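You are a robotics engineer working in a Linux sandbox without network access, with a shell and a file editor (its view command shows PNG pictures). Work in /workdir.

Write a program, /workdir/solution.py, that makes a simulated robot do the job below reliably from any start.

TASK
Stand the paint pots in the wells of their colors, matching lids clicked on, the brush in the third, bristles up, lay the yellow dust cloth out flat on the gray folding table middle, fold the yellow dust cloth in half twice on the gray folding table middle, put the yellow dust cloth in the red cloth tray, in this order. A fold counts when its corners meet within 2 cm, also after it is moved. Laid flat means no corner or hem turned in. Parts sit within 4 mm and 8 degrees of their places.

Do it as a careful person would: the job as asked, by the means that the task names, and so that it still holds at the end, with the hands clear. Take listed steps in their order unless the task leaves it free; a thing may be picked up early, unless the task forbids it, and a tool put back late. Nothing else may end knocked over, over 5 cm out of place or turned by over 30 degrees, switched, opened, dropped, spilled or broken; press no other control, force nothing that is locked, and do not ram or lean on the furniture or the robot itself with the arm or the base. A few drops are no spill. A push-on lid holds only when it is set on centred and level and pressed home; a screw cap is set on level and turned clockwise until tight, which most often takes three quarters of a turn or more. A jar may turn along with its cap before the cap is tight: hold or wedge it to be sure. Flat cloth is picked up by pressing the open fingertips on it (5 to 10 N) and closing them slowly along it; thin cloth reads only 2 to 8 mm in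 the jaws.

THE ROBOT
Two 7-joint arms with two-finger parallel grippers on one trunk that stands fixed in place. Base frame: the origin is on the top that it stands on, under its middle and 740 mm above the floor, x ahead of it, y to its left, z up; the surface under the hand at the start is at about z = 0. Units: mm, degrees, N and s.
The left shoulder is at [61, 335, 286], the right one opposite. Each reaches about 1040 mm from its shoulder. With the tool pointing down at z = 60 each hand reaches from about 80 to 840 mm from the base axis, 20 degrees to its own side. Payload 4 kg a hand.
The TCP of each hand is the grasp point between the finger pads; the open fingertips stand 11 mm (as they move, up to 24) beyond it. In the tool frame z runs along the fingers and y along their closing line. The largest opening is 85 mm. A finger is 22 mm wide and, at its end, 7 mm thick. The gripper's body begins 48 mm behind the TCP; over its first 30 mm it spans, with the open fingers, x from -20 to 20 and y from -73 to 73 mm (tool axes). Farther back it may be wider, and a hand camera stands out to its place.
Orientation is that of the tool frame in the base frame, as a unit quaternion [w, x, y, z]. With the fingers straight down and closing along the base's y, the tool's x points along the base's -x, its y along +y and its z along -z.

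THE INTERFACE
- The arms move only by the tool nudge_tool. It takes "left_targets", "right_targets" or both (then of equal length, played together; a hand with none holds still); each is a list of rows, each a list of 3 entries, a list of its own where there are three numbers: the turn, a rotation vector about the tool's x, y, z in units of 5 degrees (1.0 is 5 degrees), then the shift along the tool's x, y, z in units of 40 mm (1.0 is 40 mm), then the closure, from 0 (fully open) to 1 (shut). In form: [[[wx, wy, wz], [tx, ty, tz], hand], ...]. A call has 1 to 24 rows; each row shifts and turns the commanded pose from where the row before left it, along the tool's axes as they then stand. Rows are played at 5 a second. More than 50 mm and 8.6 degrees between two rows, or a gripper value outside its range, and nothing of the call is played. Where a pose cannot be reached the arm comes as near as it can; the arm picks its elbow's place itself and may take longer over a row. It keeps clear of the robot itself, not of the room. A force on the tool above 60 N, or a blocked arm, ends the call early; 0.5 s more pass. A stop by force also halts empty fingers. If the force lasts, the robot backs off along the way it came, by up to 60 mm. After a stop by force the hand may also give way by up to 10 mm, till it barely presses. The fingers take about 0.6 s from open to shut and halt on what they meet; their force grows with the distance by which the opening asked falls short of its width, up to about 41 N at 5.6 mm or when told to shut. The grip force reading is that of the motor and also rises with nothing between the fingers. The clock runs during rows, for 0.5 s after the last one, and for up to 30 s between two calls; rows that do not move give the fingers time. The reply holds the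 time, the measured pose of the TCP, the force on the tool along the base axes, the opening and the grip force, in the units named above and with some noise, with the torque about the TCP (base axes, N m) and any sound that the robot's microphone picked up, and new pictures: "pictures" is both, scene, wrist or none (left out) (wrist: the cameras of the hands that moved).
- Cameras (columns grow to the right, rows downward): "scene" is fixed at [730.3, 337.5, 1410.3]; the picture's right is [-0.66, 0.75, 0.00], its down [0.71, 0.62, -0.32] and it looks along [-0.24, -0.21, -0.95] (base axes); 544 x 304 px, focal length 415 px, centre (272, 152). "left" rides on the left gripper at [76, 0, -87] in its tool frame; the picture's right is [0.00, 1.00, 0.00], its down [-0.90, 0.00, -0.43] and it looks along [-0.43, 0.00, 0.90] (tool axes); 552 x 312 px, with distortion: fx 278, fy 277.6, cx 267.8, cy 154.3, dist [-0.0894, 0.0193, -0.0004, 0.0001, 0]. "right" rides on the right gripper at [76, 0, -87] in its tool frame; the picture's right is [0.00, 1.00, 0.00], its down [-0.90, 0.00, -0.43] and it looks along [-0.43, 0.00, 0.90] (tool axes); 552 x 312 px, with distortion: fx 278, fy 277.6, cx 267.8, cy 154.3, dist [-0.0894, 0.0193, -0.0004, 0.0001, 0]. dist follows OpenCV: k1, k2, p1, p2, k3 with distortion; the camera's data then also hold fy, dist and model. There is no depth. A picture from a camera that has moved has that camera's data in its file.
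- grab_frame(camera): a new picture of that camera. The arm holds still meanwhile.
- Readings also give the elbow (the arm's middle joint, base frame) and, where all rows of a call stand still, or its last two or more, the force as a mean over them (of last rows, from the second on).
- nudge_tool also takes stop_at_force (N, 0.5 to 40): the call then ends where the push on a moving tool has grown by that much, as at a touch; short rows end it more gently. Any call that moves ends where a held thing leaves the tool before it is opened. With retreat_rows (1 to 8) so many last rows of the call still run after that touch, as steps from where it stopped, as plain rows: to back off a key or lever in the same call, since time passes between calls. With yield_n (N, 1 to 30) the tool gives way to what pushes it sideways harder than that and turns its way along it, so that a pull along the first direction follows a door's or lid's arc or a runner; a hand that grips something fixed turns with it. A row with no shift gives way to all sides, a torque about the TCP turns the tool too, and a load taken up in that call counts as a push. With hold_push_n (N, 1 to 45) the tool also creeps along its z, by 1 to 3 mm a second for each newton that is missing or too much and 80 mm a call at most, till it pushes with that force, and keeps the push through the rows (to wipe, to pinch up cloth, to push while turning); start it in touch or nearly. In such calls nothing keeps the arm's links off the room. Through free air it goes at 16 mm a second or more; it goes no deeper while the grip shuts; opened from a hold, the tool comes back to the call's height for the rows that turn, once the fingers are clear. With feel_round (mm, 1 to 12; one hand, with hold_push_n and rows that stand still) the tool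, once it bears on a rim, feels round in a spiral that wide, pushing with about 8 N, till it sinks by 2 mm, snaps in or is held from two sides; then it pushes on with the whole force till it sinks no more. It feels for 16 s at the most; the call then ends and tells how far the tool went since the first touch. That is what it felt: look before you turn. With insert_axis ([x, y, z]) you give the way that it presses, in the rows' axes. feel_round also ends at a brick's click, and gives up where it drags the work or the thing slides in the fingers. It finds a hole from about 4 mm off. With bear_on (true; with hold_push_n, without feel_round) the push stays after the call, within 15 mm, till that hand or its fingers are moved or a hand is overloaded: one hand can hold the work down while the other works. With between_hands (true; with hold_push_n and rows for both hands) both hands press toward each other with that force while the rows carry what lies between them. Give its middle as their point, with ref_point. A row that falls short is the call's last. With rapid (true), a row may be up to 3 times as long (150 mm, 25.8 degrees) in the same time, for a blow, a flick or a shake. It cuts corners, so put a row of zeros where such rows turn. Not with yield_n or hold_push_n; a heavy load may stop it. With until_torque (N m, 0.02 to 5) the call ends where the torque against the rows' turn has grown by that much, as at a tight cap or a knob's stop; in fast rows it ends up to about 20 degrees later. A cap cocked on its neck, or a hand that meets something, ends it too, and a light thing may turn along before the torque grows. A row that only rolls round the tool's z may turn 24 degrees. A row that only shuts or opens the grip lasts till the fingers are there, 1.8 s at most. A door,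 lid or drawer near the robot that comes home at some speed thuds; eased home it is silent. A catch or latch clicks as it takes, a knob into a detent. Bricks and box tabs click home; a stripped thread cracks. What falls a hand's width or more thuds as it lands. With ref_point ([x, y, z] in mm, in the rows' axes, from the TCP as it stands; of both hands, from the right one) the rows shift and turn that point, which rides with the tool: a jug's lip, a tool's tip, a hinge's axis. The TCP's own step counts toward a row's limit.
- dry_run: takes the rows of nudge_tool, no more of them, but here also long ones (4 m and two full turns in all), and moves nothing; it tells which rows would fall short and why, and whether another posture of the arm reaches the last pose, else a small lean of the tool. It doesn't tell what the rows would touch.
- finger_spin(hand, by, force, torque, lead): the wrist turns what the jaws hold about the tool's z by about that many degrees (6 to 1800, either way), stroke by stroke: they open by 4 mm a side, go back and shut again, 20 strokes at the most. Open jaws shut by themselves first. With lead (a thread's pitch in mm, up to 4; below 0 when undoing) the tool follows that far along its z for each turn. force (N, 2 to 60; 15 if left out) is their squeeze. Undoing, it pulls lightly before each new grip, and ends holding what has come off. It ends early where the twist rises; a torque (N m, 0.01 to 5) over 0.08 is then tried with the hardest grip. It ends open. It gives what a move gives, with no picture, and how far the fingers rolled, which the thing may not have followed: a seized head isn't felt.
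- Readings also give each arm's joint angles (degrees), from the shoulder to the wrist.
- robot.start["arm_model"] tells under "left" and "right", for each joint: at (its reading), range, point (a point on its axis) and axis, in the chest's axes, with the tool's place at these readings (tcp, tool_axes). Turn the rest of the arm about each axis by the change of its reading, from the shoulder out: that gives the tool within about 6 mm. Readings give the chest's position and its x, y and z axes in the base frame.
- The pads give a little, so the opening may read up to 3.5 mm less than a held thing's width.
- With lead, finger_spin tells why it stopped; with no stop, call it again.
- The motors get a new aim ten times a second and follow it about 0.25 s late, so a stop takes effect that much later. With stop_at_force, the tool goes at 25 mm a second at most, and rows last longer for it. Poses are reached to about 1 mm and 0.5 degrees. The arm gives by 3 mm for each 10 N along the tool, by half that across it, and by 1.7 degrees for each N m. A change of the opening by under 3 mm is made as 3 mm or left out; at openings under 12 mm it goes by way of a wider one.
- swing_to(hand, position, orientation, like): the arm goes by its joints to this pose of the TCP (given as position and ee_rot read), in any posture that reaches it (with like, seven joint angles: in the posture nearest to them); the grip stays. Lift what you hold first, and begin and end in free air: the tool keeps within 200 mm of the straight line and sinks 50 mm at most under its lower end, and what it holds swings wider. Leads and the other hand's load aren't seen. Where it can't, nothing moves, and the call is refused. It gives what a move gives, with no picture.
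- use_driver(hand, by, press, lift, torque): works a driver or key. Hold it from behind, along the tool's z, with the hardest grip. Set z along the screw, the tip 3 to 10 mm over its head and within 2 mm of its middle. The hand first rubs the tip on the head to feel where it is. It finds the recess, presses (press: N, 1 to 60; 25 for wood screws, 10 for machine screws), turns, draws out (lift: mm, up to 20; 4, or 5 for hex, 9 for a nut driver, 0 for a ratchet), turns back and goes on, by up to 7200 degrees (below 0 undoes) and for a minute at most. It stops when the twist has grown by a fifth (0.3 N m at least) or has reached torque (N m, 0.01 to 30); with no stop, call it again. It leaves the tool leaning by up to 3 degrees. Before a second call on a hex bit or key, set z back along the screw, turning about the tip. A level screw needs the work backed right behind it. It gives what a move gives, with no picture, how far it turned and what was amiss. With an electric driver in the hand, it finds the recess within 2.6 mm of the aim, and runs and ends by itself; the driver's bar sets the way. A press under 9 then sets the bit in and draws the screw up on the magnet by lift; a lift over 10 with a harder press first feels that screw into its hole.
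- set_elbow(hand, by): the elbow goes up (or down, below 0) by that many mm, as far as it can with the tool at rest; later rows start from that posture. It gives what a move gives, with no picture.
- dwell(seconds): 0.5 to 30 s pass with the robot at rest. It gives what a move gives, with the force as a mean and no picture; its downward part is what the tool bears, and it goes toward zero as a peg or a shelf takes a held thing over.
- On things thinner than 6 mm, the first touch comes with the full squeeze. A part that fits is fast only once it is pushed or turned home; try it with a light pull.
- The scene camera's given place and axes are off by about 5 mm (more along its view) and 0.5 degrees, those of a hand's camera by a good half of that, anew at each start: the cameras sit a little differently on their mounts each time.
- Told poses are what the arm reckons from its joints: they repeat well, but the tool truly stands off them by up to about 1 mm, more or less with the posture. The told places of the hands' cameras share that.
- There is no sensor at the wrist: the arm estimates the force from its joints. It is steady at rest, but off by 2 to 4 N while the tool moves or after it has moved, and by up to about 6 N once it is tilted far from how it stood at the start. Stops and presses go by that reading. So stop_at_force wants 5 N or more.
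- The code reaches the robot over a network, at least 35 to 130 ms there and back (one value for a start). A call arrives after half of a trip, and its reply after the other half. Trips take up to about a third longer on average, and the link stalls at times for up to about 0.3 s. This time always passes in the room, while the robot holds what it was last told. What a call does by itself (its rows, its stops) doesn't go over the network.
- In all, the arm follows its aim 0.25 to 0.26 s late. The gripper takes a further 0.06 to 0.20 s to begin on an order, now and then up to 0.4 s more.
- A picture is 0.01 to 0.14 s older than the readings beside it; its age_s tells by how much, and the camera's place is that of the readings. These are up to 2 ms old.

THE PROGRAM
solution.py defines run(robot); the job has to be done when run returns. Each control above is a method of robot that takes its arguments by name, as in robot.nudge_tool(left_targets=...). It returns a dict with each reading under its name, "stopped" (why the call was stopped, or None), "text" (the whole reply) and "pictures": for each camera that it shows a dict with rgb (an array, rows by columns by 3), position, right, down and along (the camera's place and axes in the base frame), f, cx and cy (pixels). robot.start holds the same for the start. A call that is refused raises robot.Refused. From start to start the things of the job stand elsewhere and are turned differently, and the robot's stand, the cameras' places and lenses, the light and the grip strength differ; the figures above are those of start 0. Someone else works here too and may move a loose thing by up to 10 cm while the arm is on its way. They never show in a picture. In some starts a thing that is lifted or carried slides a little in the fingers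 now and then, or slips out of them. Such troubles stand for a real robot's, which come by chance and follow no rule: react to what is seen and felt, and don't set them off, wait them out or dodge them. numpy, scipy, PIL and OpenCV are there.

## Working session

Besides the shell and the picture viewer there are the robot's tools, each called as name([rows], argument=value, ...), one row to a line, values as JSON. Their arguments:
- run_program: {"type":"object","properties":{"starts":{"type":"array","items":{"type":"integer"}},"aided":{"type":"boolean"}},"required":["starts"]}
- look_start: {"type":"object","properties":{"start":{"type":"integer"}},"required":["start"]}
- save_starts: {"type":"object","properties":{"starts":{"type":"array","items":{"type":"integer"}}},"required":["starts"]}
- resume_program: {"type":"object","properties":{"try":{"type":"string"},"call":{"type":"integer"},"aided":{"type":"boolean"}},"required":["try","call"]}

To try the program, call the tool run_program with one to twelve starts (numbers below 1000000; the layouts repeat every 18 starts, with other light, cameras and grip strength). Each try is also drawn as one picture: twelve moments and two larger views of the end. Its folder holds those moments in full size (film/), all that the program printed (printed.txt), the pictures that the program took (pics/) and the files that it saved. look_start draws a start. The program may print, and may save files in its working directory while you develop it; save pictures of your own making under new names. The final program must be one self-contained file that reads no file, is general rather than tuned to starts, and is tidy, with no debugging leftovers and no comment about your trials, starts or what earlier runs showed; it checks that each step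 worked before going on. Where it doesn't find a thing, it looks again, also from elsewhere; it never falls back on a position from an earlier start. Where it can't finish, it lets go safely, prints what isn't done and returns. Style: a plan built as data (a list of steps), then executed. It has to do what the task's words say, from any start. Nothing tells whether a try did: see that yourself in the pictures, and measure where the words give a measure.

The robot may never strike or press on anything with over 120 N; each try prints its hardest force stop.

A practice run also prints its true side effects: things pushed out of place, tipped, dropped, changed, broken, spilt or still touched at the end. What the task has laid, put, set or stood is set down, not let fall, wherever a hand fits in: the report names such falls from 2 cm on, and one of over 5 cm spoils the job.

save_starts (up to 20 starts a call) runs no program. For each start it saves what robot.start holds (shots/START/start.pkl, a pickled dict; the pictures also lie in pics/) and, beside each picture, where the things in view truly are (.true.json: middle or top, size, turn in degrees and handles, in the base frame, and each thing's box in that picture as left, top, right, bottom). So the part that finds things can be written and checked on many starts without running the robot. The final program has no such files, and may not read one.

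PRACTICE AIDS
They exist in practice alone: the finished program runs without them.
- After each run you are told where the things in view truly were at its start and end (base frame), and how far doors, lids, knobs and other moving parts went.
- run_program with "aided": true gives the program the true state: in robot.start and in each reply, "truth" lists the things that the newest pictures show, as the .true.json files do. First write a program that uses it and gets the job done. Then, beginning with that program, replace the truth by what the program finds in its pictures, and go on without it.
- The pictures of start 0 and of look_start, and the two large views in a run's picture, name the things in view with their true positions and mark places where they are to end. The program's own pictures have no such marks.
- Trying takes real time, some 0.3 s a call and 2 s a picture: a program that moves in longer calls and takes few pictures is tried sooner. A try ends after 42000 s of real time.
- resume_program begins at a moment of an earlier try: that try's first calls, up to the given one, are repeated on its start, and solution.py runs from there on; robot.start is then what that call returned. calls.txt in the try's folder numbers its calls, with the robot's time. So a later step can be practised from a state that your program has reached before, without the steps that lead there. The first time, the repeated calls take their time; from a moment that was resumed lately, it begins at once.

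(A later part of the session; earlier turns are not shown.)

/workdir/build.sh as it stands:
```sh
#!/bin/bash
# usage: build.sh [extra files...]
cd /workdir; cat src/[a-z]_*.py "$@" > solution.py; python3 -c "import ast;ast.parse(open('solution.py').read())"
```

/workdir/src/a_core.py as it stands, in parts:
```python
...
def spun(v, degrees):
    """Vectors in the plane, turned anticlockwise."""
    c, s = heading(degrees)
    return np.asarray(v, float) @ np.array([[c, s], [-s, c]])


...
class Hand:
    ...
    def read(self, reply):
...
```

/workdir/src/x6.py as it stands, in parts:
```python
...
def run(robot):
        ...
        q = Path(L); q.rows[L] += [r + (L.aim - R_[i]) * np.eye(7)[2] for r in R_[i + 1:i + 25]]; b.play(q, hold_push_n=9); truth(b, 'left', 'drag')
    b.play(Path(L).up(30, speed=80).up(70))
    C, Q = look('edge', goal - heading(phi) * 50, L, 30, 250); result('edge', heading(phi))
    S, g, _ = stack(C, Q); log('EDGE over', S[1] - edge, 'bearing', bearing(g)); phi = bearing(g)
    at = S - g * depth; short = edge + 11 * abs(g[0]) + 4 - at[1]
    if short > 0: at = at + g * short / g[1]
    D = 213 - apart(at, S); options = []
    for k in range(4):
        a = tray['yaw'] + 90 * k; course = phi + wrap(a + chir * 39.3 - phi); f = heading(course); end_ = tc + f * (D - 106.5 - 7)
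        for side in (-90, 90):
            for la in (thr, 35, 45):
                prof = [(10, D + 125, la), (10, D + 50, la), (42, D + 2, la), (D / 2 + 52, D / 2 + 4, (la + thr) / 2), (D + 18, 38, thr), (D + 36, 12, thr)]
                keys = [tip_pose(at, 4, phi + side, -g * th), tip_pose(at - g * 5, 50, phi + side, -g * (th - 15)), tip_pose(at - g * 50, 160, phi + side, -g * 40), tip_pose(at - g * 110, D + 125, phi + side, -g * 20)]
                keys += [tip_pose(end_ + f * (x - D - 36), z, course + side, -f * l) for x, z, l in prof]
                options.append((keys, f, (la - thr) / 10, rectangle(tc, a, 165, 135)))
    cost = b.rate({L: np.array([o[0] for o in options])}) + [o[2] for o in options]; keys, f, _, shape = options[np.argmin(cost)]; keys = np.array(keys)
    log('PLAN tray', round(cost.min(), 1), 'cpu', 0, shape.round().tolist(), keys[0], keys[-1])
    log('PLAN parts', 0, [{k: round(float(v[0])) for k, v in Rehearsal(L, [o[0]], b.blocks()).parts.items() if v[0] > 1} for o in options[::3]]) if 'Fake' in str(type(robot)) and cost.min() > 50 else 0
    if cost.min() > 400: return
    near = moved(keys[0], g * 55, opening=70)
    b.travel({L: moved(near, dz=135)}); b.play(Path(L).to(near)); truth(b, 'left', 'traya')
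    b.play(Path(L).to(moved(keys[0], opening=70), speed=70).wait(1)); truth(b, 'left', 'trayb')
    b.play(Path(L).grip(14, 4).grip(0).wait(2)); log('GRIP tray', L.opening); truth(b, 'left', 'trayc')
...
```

```bash
cd /workdir && python3 - <<'E'
s=open('src/x6.py').read()
s=s.replace("end_ = tc + f * (D - 106.5 - 7)","slack = np.array([(214, 184), (184, 214)][k % 2]) - (165, 135); end_ = tc + f * (D - 106.5) - spun((slack / 2 - np.minimum(20, slack / 2)) * np.sign(spun(f, -a)), a)")
s=s.replace("for la in (thr, 35, 45):\n                prof = [(10, D + 125, la), (10, D + 50, la), (42, D + 2, la), (D / 2 + 52, D / 2 + 4, (la + thr) / 2), (D + 18, 38, thr), (D + 36, 12, thr)]",
"for la, tr in itertools.product((20, 32, 44), (thr, 25, 16)):\n                prof = [(10, D + 125, la), (10, D + 50, la), (42, D + 2, la), (D / 2 + 52, D / 2 + 4, (la + tr) / 2), (D + 18, 38, tr), (D + 36, 12, tr)]")
s=s.replace("(la - thr) / 10, rect","abs(la - 30) / 20 + (thr - tr) / 2, rect")
open('src/x6.py','w').write(s)
E
./build.sh src/dev.py src/x6.py; (python3 t_fake.py 12 28 48 46 84 64 > /tmp/f1.txt 2>&1 &  python3 t_fake.py 120 138 156 174 192 210 > /tmp/f2.txt 2>&1; wait); wait; sleep 3; cat /tmp/f1.txt /tmp/f2.txt | grep -E "==|tray|NO|Err" | sed -E 's/cpu 0 \[\[[^a-z]*\]\]//' | cut -c1-160
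```

```text
== 12 230 s swings 0
PLAN tray 0.1  [401.1 583.   14.1  29.7  32.2 -56.5   0. ] [506.4 -20.2  33.8  68.7  23.3  -9.1   0. ]
== 28 224 s swings 0
PLAN tray 0.1  [405.1 582.1  14.1  29.8  32.3 -56.4   0. ] [515.7 -89.3  33.8  54.7  20.4 -14.4   0. ]
== 48 227 s swings 0
== 46 225 s swings 0
PLAN tray 2.4  [400.2 584.7   8.2  29.7  39.6 -69.5   0. ] [505.4 -82.   30.9  54.7  31.  -22.    0. ]
PLAN tray 0.7  [404.2 583.7   8.2  29.8  39.8 -69.4   0. ] [509.5 -21.5  30.9  68.7  35.4 -13.8   0. ]
== 84 222 s swings 0
PLAN tray 0.1  [400.2 584.7   8.2  29.7  39.6 -69.5   0. ] [506.4 -20.2  33.8  68.7  23.3  -9.1   0. ]
== 64 241 s swings 0
PLAN tray 1.1  [400.2 584.7   8.2  29.7  39.6 -69.5   0. ] [634.2  21.3  33.8 -32.7 -13.5 -21.    0. ]
PLAN tray 1.9  [404.2 583.7   8.2  29.8  39.8 -69.4   0. ] [541.4 -71.   33.8  43.3  17.1 -18.2   0. ]
== 120 225 s swings 0
PLAN tray 0.1  [405.1 582.1  14.1  29.8  32.3 -56.4   0. ] [513.8 -23.1  33.8  68.7  23.3  -9.1   0. ]
== 138 225 s swings 0
PLAN tray 0.1  [401.1 583.   14.1  29.7  32.2 -56.5   0. ] [506.4 -20.2  33.8  68.7  23.3  -9.1   0. ]
== 156 225 s swings 0
PLAN tray 7.6  [401.1 583.   14.1  29.7  32.2 -56.5   0. ] [634.2  21.3  33.8 -32.7 -13.5 -21.    0. ]
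PLAN tray 6.7  [405.1 582.1  14.1  29.8  32.3 -56.4   0. ] [629.8  14.6  33.8 -32.7 -13.5 -21.    0. ]
== 174 226 s swings 0
== 192 226 s swings 0
PLAN tray 0.1  [404.2 583.7   8.2  29.8  39.8 -69.4   0. ] [513.8 -23.1  33.8  68.7  23.3  -9.1   0. ]
== 210 226 s swings 0
PLAN tray 1.1  [400.2 584.7   8.2  29.7  39.6 -69.5   0. ] [634.2  21.3  33.8 -32.7 -13.5 -21.    0. ]
```

```bash
cd /workdir; ls; ls runs | tail -20; wc -l src/*.py solution.py
```

```text
build.sh
close.py
fake.py
mont.py
pics
raw.py
runs
shots
show.py
solution.py
src
start0
t_fake.py
v
011_start174
011_start192
011_start210
011_start28
011_start46
011_start48
011_start64
011_start84
012_start12
012_start120
012_start138
012_start156
012_start174
012_start192
012_start210
012_start28
012_start46
012_start48
012_start64
012_start84
   252 src/a_core.py
   310 src/b_plan.py
    40 src/dev.py
    66 src/e_parts.py
   245 src/f_cloth.py
    94 src/x1.py
    77 src/x2.py
   127 src/x3.py
    85 src/x4.py
   135 src/x5.py
   183 src/x6.py
  1096 solution.py
  2710 total
```

```bash
cd /workdir; cat src/a_core.py src/b_plan.py
```

```text
import contextlib
import dataclasses
import itertools
import math

import cv2
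import numpy as np
from scipy import ndimage, optimize
from scipy.spatial.transform import Rotation

FULL_OPEN = 85.0
CAMERA_TILT = 25.5
CAMERA_PLACE = np.array([76.0, 0.0, -87.0])
WRIST_TO_TCP = 309.5
GIVE = 0.3                      # mm that the arm gives along the tool for each newton


class Trouble(Exception):
    """A step cannot go on as planned."""


# ---------------------------------------------------------------- geometry
# A hand's pose is seven numbers: x, y, z of the TCP, the heading of the tool's x (the camera's side),
# the lean of the fingers toward the base's x and y, in degrees, and the opening.

def unit(v):
    v = np.asarray(v, float)
    return v / max(np.linalg.norm(v), 1e-9)


def apart(a, b):
    return float(np.linalg.norm(np.asarray(a)[:2] - np.asarray(b)[:2]))


def heading(degrees):
    return np.array([math.cos(math.radians(degrees)), math.sin(math.radians(degrees))])


def bearing(v):
    return math.degrees(math.atan2(v[1], v[0]))


def wrap(degrees, period=360.0):
    return (degrees + period / 2) % period - period / 2


def across(v):
    return np.array([-v[1], v[0]])


def spun(v, degrees):
    """Vectors in the plane, turned anticlockwise."""
    c, s = heading(degrees)
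    return np.asarray(v, float) @ np.array([[c, s], [-s, c]])


def pose(xy, z, yaw, lean=(0.0, 0.0), opening=FULL_OPEN):
    return np.array([xy[0], xy[1], z, yaw, lean[0], lean[1], opening], float)


def axes_of(p):
    """The tool's axes, as columns, for one pose or an array of poses."""
    flat = np.radians(np.reshape(p, (-1, 7))[:, 3:6])
    zero = np.zeros(len(flat))
    c, s = np.cos(flat[:, 0]), np.sin(flat[:, 0])
    upright = np.stack([c, s, zero, s, -c, zero, zero, zero, zero - 1], 1).reshape(-1, 3, 3)
    lean = Rotation.from_rotvec(np.c_[flat[:, 2], -flat[:, 1], zero]).as_matrix()
    return (lean @ upright).reshape(np.shape(p)[:-1] + (3, 3))


def pose_of(position, axes, near_yaw, opening):
    z = axes[:, 2]
    lean = unit(z[:2]) * math.degrees(math.acos(np.clip(-z[2], -1, 1)))
    upright = Rotation.from_rotvec([-lean[1], lean[0], 0.0], degrees=True).as_matrix() @ axes
    return pose(position, position[2], near_yaw + wrap(bearing(upright[:, 0]) - near_yaw), lean, opening)


def moved(p, dxy=(0.0, 0.0), dz=0.0, opening=None):
    p = p + np.array([dxy[0], dxy[1], dz, 0, 0, 0, 0.0])
    if opening is not None:
        p[6] = opening
    return p


def tip_reach(opening):
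    """How far the fingertips stand beyond the TCP at this opening."""
    return 24.0 - 0.935 * (56.94 - np.sqrt(57.15 ** 2 - (opening / 2 - 4.9) ** 2))


def tip_pose(xy, z, yaw, lean=(0.0, 0.0), opening=0.0):
    """The pose that puts the middle between the fingertips at this place."""
    return by_tips(pose(xy, z, yaw, lean, opening))


def by_tips(poses):
    """Poses given by the place of the fingertips, as poses of the TCP."""
    poses = np.array(poses)
    poses[..., :3] -= axes_of(poses)[..., 2] * tip_reach(poses[..., 6, None])
    return poses


def tip_of(p):
    return p[:3] + axes_of(p)[:, 2] * tip_reach(p[6])


def view_pose(xy, height, yaw, tilt=CAMERA_TILT, opening=FULL_OPEN):
    """The pose whose camera looks at this place from this height: straight down at the full tilt."""
    p = pose(np.asarray(xy)[:2] + heading(yaw) * height * math.tan(math.radians(CAMERA_TILT - tilt)),
             height, yaw, heading(yaw) * tilt, opening)
    p[:3] -= axes_of(p) @ CAMERA_PLACE
    return p


def rows_between(a, b, step=45.0, angle=8.0):
    d = b - a
    tilt, lean = math.hypot(d[4], d[5]), max(math.hypot(a[4], a[5]), math.hypot(b[4], b[5]))
    return max(np.linalg.norm(d[:3]) / step, math.hypot(abs(d[3]) + tilt * lean / 120, tilt) / angle)


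# ---------------------------------------------------------------- the arms

class Kinematics:
    """An arm's joints, worked for many postures at once."""

    def __init__(self, model, chest, chest_axes, sign):
        frame = np.array(chest_axes, float).T
        self.sign = sign
        self.rest = np.radians(model["at"])
        self.limits = np.array(model["range"], float)
        self.points = np.array(model["point"]) @ frame.T + chest
        self.axes = np.array([unit(a) for a in model["axis"]]) @ frame.T
        self.skews = np.array([np.cross(np.eye(3), a) for a in self.axes])
        self.tcp = frame @ model["tcp"] + chest
        self.tool = Rotation.from_matrix(frame @ np.array(model["tool_axes"]).T).as_matrix()
        self.foot, self.shoulder = self.points[0], self.points[1]
        self.upper = np.linalg.norm(self.points[3] - self.points[1])
        self.fore = np.linalg.norm(self.points[5] - self.points[3])

    def forward(self, q):
        """For each posture: the TCP, the tool's axes, and each joint's point and axis."""
        rot, shift = np.tile(np.eye(3), (len(q), 1, 1)), np.zeros((len(q), 3))
        points, axes = np.empty((len(q), 7, 3)), np.empty((len(q), 7, 3))
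        for i, skew in enumerate(self.skews):
            points[:, i], axes[:, i] = rot @ self.points[i] + shift, rot @ self.axes[i]
            angle = (q[:, i] - self.rest[i])[:, None, None]
            rot = rot @ (np.eye(3) + np.sin(angle) * skew + (1 - np.cos(angle)) * (skew @ skew))
            shift = points[:, i] - rot @ self.points[i]
        return rot @ self.tcp + shift, rot @ self.tool, points, axes

    def follow(self, q, poses, rounds=3):
        """The postures that the least joint motion reaches, their joints' points, and the misses in mm."""
        goal, q = axes_of(poses), q.copy()
        for left in range(rounds, -1, -1):
            tcp, tool, points, axes = self.forward(q)
            twist = np.cross(tool, goal, axis=1).sum(2) / 2
            miss = np.c_[poses[:, :3] - tcp, 200 * twist]
            size = np.linalg.norm(miss, axis=1)
            if not left or size.max() < 1:
                return q, points, size
            jac = np.concatenate([np.cross(axes, tcp[:, None] - points), 200 * axes], 2)
            miss *= np.minimum(1, 120 / np.maximum(size, 1e-6))[:, None]
            q += (jac @ np.linalg.solve(jac.transpose(0, 2, 1) @ jac + 60 * np.eye(6), miss[..., None]))[..., 0]

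    def upright(self, poses):
        """The postures with the elbow up that reach these poses."""
        z = axes_of(poses)[:, :, 2]
        arm = poses[:, :3] - WRIST_TO_TCP * z - self.shoulder
        span = np.clip(np.linalg.norm(arm, axis=1), abs(self.upper - self.fore) + 1, self.upper + self.fore - 1)
        azimuth = np.arctan2(arm[:, 1], arm[:, 0])
        lift = np.arctan2(np.hypot(arm[:, 0], arm[:, 1]), arm[:, 2]) - np.arccos(
            (self.upper ** 2 + span ** 2 - self.fore ** 2) / (2 * self.upper * span))
        bend = np.arccos((span ** 2 - self.upper ** 2 - self.fore ** 2) / (2 * self.upper * self.fore))
        pitch = np.arctan2(z[:, 0] * np.cos(azimuth) + z[:, 1] * np.sin(azimuth), z[:, 2]) % (2 * np.pi)
        roll = -self.sign * (np.radians(poses[:, 3]) - azimuth)
        q = np.c_[-self.sign * azimuth, lift, 0 * lift, bend, 0 * lift, pitch - lift - bend, roll]
        return self.follow(q, poses, 12)[0]


class Hand:
    """One arm: its model, its newest readings and the pose that it was last told."""

    def __init__(self, side, start):
        self.side = side
        self.sign = 1 if side == "left" else -1
        self.model = Kinematics(start["arm_model"][side], np.array(start["chest position"]), start["chest axes"],
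                                self.sign)
        self.read(start)
        self.aim = moved(self.pose, opening=FULL_OPEN)

    def read(self, reply):
        def get(name):
            return np.array(reply[f"{self.side}_{name}"], float)

        w, x, y, z = get("ee_rot")
        self.joints = np.radians(get("joint angles"))
        self.force = get("wrist_force")
        self.opening = float(get("gripper_width"))
        rolled = self.joints.copy()
        rolled[[4, 6]] = 0
        axes = self.model.forward(rolled[None])[3][0]
        yaw = wrap(bearing(axes[5]) - 90) - self.sign * math.degrees(
            self.joints[6] + self.joints[4] * math.cos(self.joints[5]))
        self.pose = pose_of(get("position"), Rotation.from_quat([x, y, z, w]).as_matrix(), yaw, self.opening)

    def outward(self, xy):
        """The heading from the shoulder to this place: the middle of the wrist's range there."""
        return bearing(np.asarray(xy)[:2] - self.model.shoulder[:2])

    def yaws(self, xy, yaw, period=180.0):
        """The headings, whole periods from this one, that lie in the wrist's range at this place."""
        middle = self.outward(xy)
        first = middle + wrap(yaw - middle, period)
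        count = int(180 / period) + 1
        return [first + k * period for k in range(-count, count + 1) if abs(first + k * period - middle) < 165]


class Path:
    """Rows for one hand or both, gathered before they are played."""

    def __init__(self, *hands):
        self.hands = hands
        self.rows = {hand: [hand.aim] for hand in hands}

    def ends(self):
        return [self.rows[hand][-1] for hand in self.hands]

    def to(self, *goals, speed=220.0, rows=1):
        """Straight on to one pose for each hand, at most at this speed in mm/s."""
        count = max([rows] + [math.ceil(rows_between(a, b, speed / 5) - 1e-6) for a, b in zip(self.ends(), goals)])
        for hand, start, goal in zip(self.hands, self.ends(), goals):
            self.rows[hand] += [start + (goal - start) * i / count for i in range(1, count + 1)]
        return self

    def through(self, keys, speed=220.0):
        """On through a list of poses for each hand, without halting at them."""
        keys = np.array([np.vstack([start, way]) for start, way in zip(self.ends(), keys)])
        legs = [max(rows_between(a, b, speed / 5) for a, b in zip(keys[:, i], keys[:, i + 1])) + 1e-6
                for i in range(keys.shape[1] - 1)]
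        marks = np.r_[0, np.cumsum(legs)]
        times = np.linspace(0, marks[-1], math.ceil(marks[-1]) + 1)[1:]
        for hand, way in zip(self.hands, keys):
            self.rows[hand] += list(np.array([np.interp(times, marks, column) for column in way.T]).T)
        return self

    def up(self, dz, **how):
        return self.to(*[moved(p, dz=dz) for p in self.ends()], **how)

    def grip(self, opening, rows=1):
        return self.to(*[moved(p, opening=opening) for p in self.ends()], rows=rows)

    def wait(self, rows):
        return self.to(*self.ends(), rows=rows)


# ---------------------------------------------------------------- rehearsing a motion

FORBIDDEN = 100.0               # the cost from which a way is not gone
SAFE_HEIGHT = 130.0             # fingertips this high pass over all that stands on the table

# Balls that cover the hand, in the tool's axes: x, y when shut, y gained for each mm of opening, z, radius.
FINGER_BALLS = np.array([(x, s * y, s * 0.5, z, r) for s in (-1, 1) for x, y, z, r in (
    (-6, 3, -5, 5), (6, 3, -5, 5), (-5, 5, -18, 7), (5, 5, -18, 7), (0, 9, -32, 11), (0, 16, -48, 15))])
PALM_BALLS = np.array([(0, -41, -0.14, -68, 22), (0, 41, 0.14, -68, 22), (0, 0, 0, -75, 28), (0, 0, 0, -115, 44),
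                       (0, 0, 0, -160, 46), (0, 0, 0, -210, 46), (0, 0, 0, -260, 48), (0, 0, 0, -310, 54),
                       (78, 0, 0, -97, 33), (45, 0, 0, -120, 30)])
HAND_BALLS = np.vstack([FINGER_BALLS, PALM_BALLS])
COLUMN_HEIGHTS = np.arange(30.0, 300, 50)
BALL_RADII = np.r_[HAND_BALLS[:, 4], [48.0] * 4, [54.0] * 6, [52.0] * len(COLUMN_HEIGHTS)]
OUTER = slice(0, len(HAND_BALLS))
COARSE = np.r_[4, 10, len(FINGER_BALLS):len(BALL_RADII)]
COARSE_RADII = BALL_RADII[COARSE] + np.r_[18, 18, [0] * (len(COARSE) - 2)]
# The robot's own middle: its foot, the plate on it, the mast and the head.
TRUNK_BALLS = np.array([(0, 0, 15, 54), (45, 0, 98, 36), (0, 0, 98, 40), (-50, 0, 98, 40), (-100, 0, 98, 45)]
                       + [(-0.27 * z, 0, 100 + z, 32) for z in range(40, 800, 45)] + [(-220, 0, 950, 130)], float)


def hand_balls(poses):
    opening = poses[..., 6, None]
    z = HAND_BALLS[:, 3] + (np.arange(len(HAND_BALLS)) < len(FINGER_BALLS)) * tip_reach(opening)
    local = np.stack([HAND_BALLS[:, 0] + 0 * z, HAND_BALLS[:, 1] + HAND_BALLS[:, 2] * opening, z], -1)
    return poses[..., None, :3] + local @ np.swapaxes(axes_of(poses), -1, -2)


def arm_balls(model, poses, points):
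    shoulder, elbow, wrist = (points[..., i, None, :] for i in (1, 3, 5))
    column = np.c_[np.tile(model.foot[:2], (len(COLUMN_HEIGHTS), 1)), COLUMN_HEIGHTS]
    return np.concatenate([hand_balls(poses),
                           wrist + (elbow - wrist) * np.linspace(0.2, 0.8, 4)[:, None],
                           elbow + (shoulder - elbow) * np.linspace(0, 0.85, 6)[:, None],
                           np.broadcast_to(column, poses.shape[:-1] + column.shape)], -2)


def gap_between(a, a_radii, b, b_radii):
    """The least gap between two sets of balls, over all leading axes."""
    square = (a ** 2).sum(-1)[..., :, None] + (b ** 2).sum(-1)[..., None, :] - 2 * a @ np.swapaxes(b, -1, -2)
    return (np.sqrt(np.maximum(square, 0)) - a_radii[:, None] - b_radii).min((-1, -2))


def block(a, b, radius, height):
    """Something that stands on the table: a line in the plane, a radius round it, and its height."""
    return np.array([a[0], a[1], b[0], b[1], radius, height], float)


def table_top(left_edge):
    return block((-1e4, left_edge - 1e5), (1e4, left_edge - 1e5), 1e5, 0)


def plan_gap(xy, blocks):
    """How far each point lies from each block's outline, seen from above."""
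    start, line = blocks[:, :2], blocks[:, 2:4] - blocks[:, :2]
    offset = np.asarray(xy)[..., None, :2] - start
    along = np.clip((offset * line).sum(-1) / np.maximum((line ** 2).sum(-1), 1e-9), 0, 1)
    return np.linalg.norm(offset - along[..., None] * line, axis=-1) - blocks[:, 4]


def block_gap(balls, radii, blocks):
    if not len(blocks):
        return np.full(balls.shape[:-2], 1e3)
    blocks = np.array(blocks)
    side, above = plan_gap(balls, blocks), balls[..., 2, None] - blocks[:, 5]
    gap = np.hypot(np.maximum(side, 0), np.maximum(above, 0)) + np.minimum(np.maximum(side, above), 0)
    return (gap - radii[:, None]).min((-1, -2))


def squeeze(margin, hard, easy):
    """A cost that is nothing with an easy margin, 1 at the hard limit and forbidding beyond it."""
    short = np.maximum(easy - margin, 0) / (easy - hard)
    return np.where(margin < hard, FORBIDDEN * short, short ** 2)


LEANS = np.array([[(x, y) for y in range(-40, 41, 8)] for x in range(-32, 33, 8)], float)


def lean_strains(hand, tips, leans):
    """How hard it comes to the arm to have its fingertips at each place with each of that place's leans."""
    angle = np.radians(np.linalg.norm(leans, axis=-1, keepdims=True))
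    back = np.concatenate([-np.radians(leans) * np.sinc(angle / np.pi), np.cos(angle)], -1)
    arm = tips[:, None, None] + back * (WRIST_TO_TCP + 24) - hand.model.shoulder
    span, aside = np.linalg.norm(arm, axis=-1), np.linalg.norm(arm[..., :2], axis=-1)
    trunk = gap_between(tips[:, None, None, None] + back[..., None, :] * np.array([[110.0], [220.0], [330.0]]),
                        np.full(3, 52.0), TRUNK_BALLS[:9, :3], TRUNK_BALLS[:9, 3])
    return sum((np.maximum(short, 0) / scale) ** 2 for short, scale in (
        (280 - span, 14), (span - 695, 14), (190 - aside, 40), (35 - trunk, 12), (angle[..., 0] - 0.72, 0.03)))


def easy_leans(tips, wishes):
    """For each hand and place of its fingertips, a lean near the wished one that keeps the arm at ease.

    Hands that are near each other splay apart, and lean alike along the line between them."""
    first, last = (tips[hand][:, :2] for hand in (list(tips)[0], list(tips)[-1]))
    span = np.linalg.norm(last - first, axis=1)[:, None, None, None]
    line = np.where(span > 1, (last - first)[:, None, None] / np.maximum(span, 1), [1.0, 0.0])
    grid = LEANS[..., :1] * line + LEANS[..., 1:] * line[..., ::-1] * [-1, 1]
    costs, splays = {}, {}
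    for hand, side in zip(tips, (1, -1)):
        splays[hand] = line * side * np.clip((160 - span) / 6, 0, 12) * (span > 1)
        costs[hand] = lean_strains(hand, tips[hand], grid + splays[hand]) \
            + ((grid - wishes[:, None, None]) ** 2).sum(-1) / 15 ** 2
    shared = sum(cost.min(2, keepdims=True) for cost in costs.values())
    leans = {}
    for hand, cost in costs.items():
        cost = np.where(span[..., 0] < 200, cost - cost.min(2, keepdims=True) + shared, cost)
        weight = np.exp(-4 * (cost - cost.min((1, 2), keepdims=True)))[..., None]
        leans[hand] = (weight * grid).sum((1, 2)) / weight.sum((1, 2)) + splays[hand][:, 0, 0]
    return leans


class Rehearsal:
    """Ways that one hand might go, each a list of key poses, tried on the arm's model."""

    def __init__(self, hand, ways, blocks, from_here=False, steps=3, leaving=False):
        self.ways = np.array(ways)
        model = hand.model
        share = np.arange(1, steps + 1)[:, None] / steps
        legs = self.ways[:, :-1, None] + np.diff(self.ways, axis=1)[:, :, None] * share
        poses = np.concatenate([self.ways[:, :1], legs.reshape(len(ways), -1, 7)], 1)
        q = np.tile(hand.joints, (len(ways), 1)) if from_here else model.upright(poses[:, 0])
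        joints, points, misses = [], [], []
        poses = poses[:, int(leaving):]
        for i in range(poses.shape[1]):
            q, at, miss = model.follow(q, poses[:, i], 6)
            joints.append(q), points.append(at), misses.append(miss)
        self.joints = np.degrees(np.stack(joints, 1))
        balls = arm_balls(model, poses, np.stack(points, 1))
        self.balls = balls[:, :, COARSE]
        room = np.minimum(self.joints - model.limits[:, 0], model.limits[:, 1] - self.joints).min(1)
        own = len(BALL_RADII) - len(COLUMN_HEIGHTS) - 1
        self.parts = {
            "reach": squeeze(-np.max(misses, 0), -6.0, -2.0),
            "joints": squeeze(room, np.array([8, 8, 8, 2.5, 8, 3, 7]), np.array([40, 30, 60, 14, 50, 15, 35])).sum(1),
            "trunk": squeeze(gap_between(self.balls, COARSE_RADII, TRUNK_BALLS[:, :3], TRUNK_BALLS[:, 3]).min(1), 8, 35),
            "column": squeeze(gap_between(balls[:, :, OUTER], BALL_RADII[OUTER], balls[:, :, own:],
                                          BALL_RADII[own:]).min(1), 15, 45),
            "things": 3 * squeeze(block_gap(balls[:, :, OUTER], BALL_RADII[OUTER], blocks[1:]).min(1), 1.5, 14),
            "table": squeeze(block_gap(balls[:, :, len(FINGER_BALLS):own], BALL_RADII[len(FINGER_BALLS):own],
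                                       blocks[:1]).min(1), 6, 20)}
        self.cost = sum(self.parts.values())

    def clear_of(self, balls):
        return squeeze(gap_between(self.balls, COARSE_RADII, balls, COARSE_RADII).min(1), 10, 45)


class Body:
    """The robot's controls."""

    def __init__(self, robot):
        self.robot = robot
        self.left, self.right = self.hands = [Hand(side, robot.start) for side in ("left", "right")]
        self.reply = robot.start
        self.heard = ""
        self.table = table_top(1e4)
        self.things = lambda: []

    def blocks(self):
        """The table's top and then all that stands on it."""
        return [self.table] + self.things()

    def other(self, hand):
        return self.right if hand is self.left else self.left

    def take(self, reply):
        self.reply = reply
        self.heard += reply["text"]
        for hand in self.hands:
            hand.read(reply)
        return reply["stopped"]

    @staticmethod
    def row(a, b):
        axes = axes_of(a)
        spin = Rotation.from_matrix(axes.T @ axes_of(b)).as_rotvec(degrees=True) / 5
        return [spin.tolist(), (axes.T @ (b[:3] - a[:3]) / 40).tolist(), float(np.clip(1 - b[6] / FULL_OPEN, 0, 1))]

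    def play(self, path, **options):
        """Plays a path; tells why it stopped early, or None."""
        count = len(path.rows[path.hands[0]]) - 1
        for first in range(0, count, 24):
            rows = {hand: path.rows[hand][first:first + 25] for hand in path.hands}
            targets = {hand.side + "_targets": [self.row(a, b) for a, b in zip(poses, poses[1:])]
                       for hand, poses in rows.items()}
            stopped = self.take(self.robot.nudge_tool(**targets, **options))
            for hand, poses in rows.items():
                hand.aim = poses[-1]
                if stopped or "hold_push_n" in options or rows_between(hand.aim, hand.pose, 1.6, 1.0) > 1:
                    down = axes_of(hand.pose)[:, 2]
                    load = -float(hand.force @ down)
                    hand.aim = moved(hand.pose, opening=hand.aim[6])
                    hand.aim[:3] += down * GIVE * (load if load > 4 and not stopped else 0)
            if stopped:
                return stopped
        return None

    def standing(self, hand):
        """The balls that cover an arm where it is."""
        return arm_balls(hand.model, hand.pose[None], hand.model.forward(hand.joints[None])[2])[0, COARSE]

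    def rate(self, ways, from_here=False, blocks=None):
        """The cost of each way. Where both hands have ways, those of the same number are gone together."""
        blocks = self.blocks() if blocks is None else blocks
        trials = [Rehearsal(hand, some, blocks, from_here) for hand, some in ways.items()]
        return sum(trial.cost for trial in trials) + (2 * trials[0].clear_of(trials[1].balls) if trials[1:] else 0)

    def polish(self, ways, stiffness, rounds=5, count=36):
        """Searches at random for leans that make these ways easier; the fingertips keep their places.

        For each key, the stiffness is the cost of ten degrees; the first key keeps its lean. Gives the cost and the ways."""
        random = np.random.default_rng(0)
        tips = {hand: np.array([np.r_[tip_of(p), p[3:]] for p in way]) for hand, way in ways.items()}
        places = np.linspace(0, 4, len(stiffness))[:, None]
        blend = np.maximum(0, 1 - abs(places - np.arange(1, 5)))
        blend[1:, 0] = np.maximum(blend[1:, 0], places[1:, 0] < 1)
        best, spread = np.zeros((len(ways), 4, 2)), 9.0
        for _ in range(rounds):
            shape = (count,) + best.shape
            draws = best + spread * (random.normal(size=shape) * 0.6 + random.normal(size=(count, 1, 4, 2)) * 0.7) \
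                * (random.random((count, 1, 4, 1)) < 0.7)
            draws[0] = best
            offsets = np.zeros((count, len(ways), len(stiffness), 7))
            offsets[..., 4:6] = blend @ draws
            tried = {hand: by_tips(keys + offsets[:, i]) for i, (hand, keys) in enumerate(tips.items())}
            costs = self.rate(tried) + ((offsets / 10) ** 2).sum((1, 3)) @ stiffness
            i = np.argmin(costs)
            best, spread = draws[i], spread * (0.9 if costs[i] > FORBIDDEN else 0.6)
        return float(costs[i]), {hand: keys[i] for hand, keys in tried.items()}

    def swing(self, hand, goal):
        """Goes by the joints to this pose, with the elbow up; tells what hindered it, or None."""
        x, y, z, w = Rotation.from_matrix(axes_of(goal)).as_quat()
        like = np.degrees(hand.model.upright(goal[None])[0])
        try:
            stopped = self.take(self.robot.swing_to(hand=hand.side, position=goal[:3].tolist(),
                                                    orientation=[w, x, y, z], like=like.tolist()))
        except self.robot.Refused as refusal:
            return str(refusal)
        hand.aim = moved(hand.pose, opening=hand.aim[6])
        return stopped

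    def right_elbow(self, hand):
        """Brings an elbow that has drifted sideways back up."""
        if abs(math.degrees(hand.joints[2])) > 22:
            with contextlib.suppress(self.robot.Refused):
                self.take(self.robot.set_elbow(hand=hand.side, by=150))

    def rest_pose(self, hand):
        return pose((350, 430), 260, 0, opening=hand.aim[6]) if hand is self.left else \
            pose((290, -270), 260, 20, opening=hand.aim[6])

    def routes(self, hand, goal):
        """Ways of five keys from where the hand is to the goal: at once, early or late, over the top or by the side."""
        start, rest = hand.aim, self.rest_pose(hand)
        quarters = [start + (goal - start) * i / 4 for i in range(5)]
        bow = np.outer([0, 0.8, 1, 0.8, 0], np.eye(7)[2] * 90)
        out = np.outer([0, 0.8, 1, 0.8, 0], np.r_[heading(hand.outward(quarters[2])) * 110, np.zeros(5)])
        rest[3] = quarters[2][3]
        ways = np.array([quarters, quarters + bow, quarters + out, quarters + out + bow,
                         [start, quarters[2], goal, goal, goal], [start, start, start, quarters[2], goal],
                         [start, rest, rest, rest, goal], [start, rest, goal, goal, goal]])
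        lengths = [sum(rows_between(a, b) for a, b in zip(way, way[1:])) for way in ways]
        return ways, np.array(lengths) / 25 + [0, 0.1, 0.1, 0.2, 0.3, 0.3, 0.3, 0.3]

    def best_route(self, goals):
        """The best routes of the left and the right hand to their goals, and their cost."""
        routes = [self.routes(hand, goals[hand]) for hand in self.hands]
        trials = [Rehearsal(hand, ways, self.blocks(), True, leaving=True) for hand, (ways, _) in zip(self.hands, routes)]
        left, right = (trial.cost + (trial.joints[:, -1, 2] / 60) ** 2 + extra for trial, (_, extra) in zip(trials, routes))
        gaps = gap_between(trials[0].balls[:, None], COARSE_RADII, trials[1].balls[None], COARSE_RADII)
        total = left[:, None] + right + 2 * squeeze(gaps[:, :, 1:].min(2), 8, 45)
        i, j = np.unravel_index(np.argmin(total), total.shape)
        return (routes[0][0][i], routes[1][0][j]), float(total[i, j])

    def travel(self, goals):
        """Takes the hands through free air to these poses; a hand with no goal gives way if it must."""
        low = [hand for hand in goals if tip_of(hand.aim)[2] < SAFE_HEIGHT - 25 and apart(hand.aim, goals[hand]) > 40]
        if low:
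            self.play(Path(*low).to(*[moved(hand.aim, dz=SAFE_HEIGHT - tip_of(hand.aim)[2]) for hand in low]))
        ways, cost = self.best_route({hand: goals.get(hand, hand.aim) for hand in self.hands})
        if len(goals) == 1 and cost > 2:
            aside = self.best_route({hand: goals.get(hand, self.rest_pose(hand)) for hand in self.hands})
            ways, cost = min((ways, cost), (aside[0], aside[1] + 0.5), key=lambda choice: choice[1])
        if cost < FORBIDDEN:
            moving = {hand: way for hand, way in zip(self.hands, ways) if hand in goals or np.ptp(way, axis=0).any()}
            stopped = self.play(Path(*moving).through(moving.values()))
        else:
            stopped = self.swing_round(goals)
        if stopped:
            raise Trouble(f"the way is barred: {stopped}")
        for hand in goals:
            self.right_elbow(hand)

    def swing_round(self, goals):
        """Reaches the goals by the joints and by way of the rest poses, where no straight route serves."""
        for hand in sorted(self.hands, key=lambda hand: -hand.sign * hand.aim[1]):
            if rows_between(hand.aim, self.rest_pose(hand)) > 0.5:
                self.swing(hand, self.rest_pose(hand))
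        ways, cost = self.best_route({hand: goals.get(hand, hand.aim) for hand in self.hands})
        if cost < FORBIDDEN:
            return self.play(Path(*self.hands).through(ways))
        for hand, goal in goals.items():
            stopped = self.swing(hand, moved(goal, dz=max(0.0, SAFE_HEIGHT + 30 - tip_of(goal)[2])))
            if stopped:
                return stopped
        return self.play(Path(*goals).to(*goals.values()))
```

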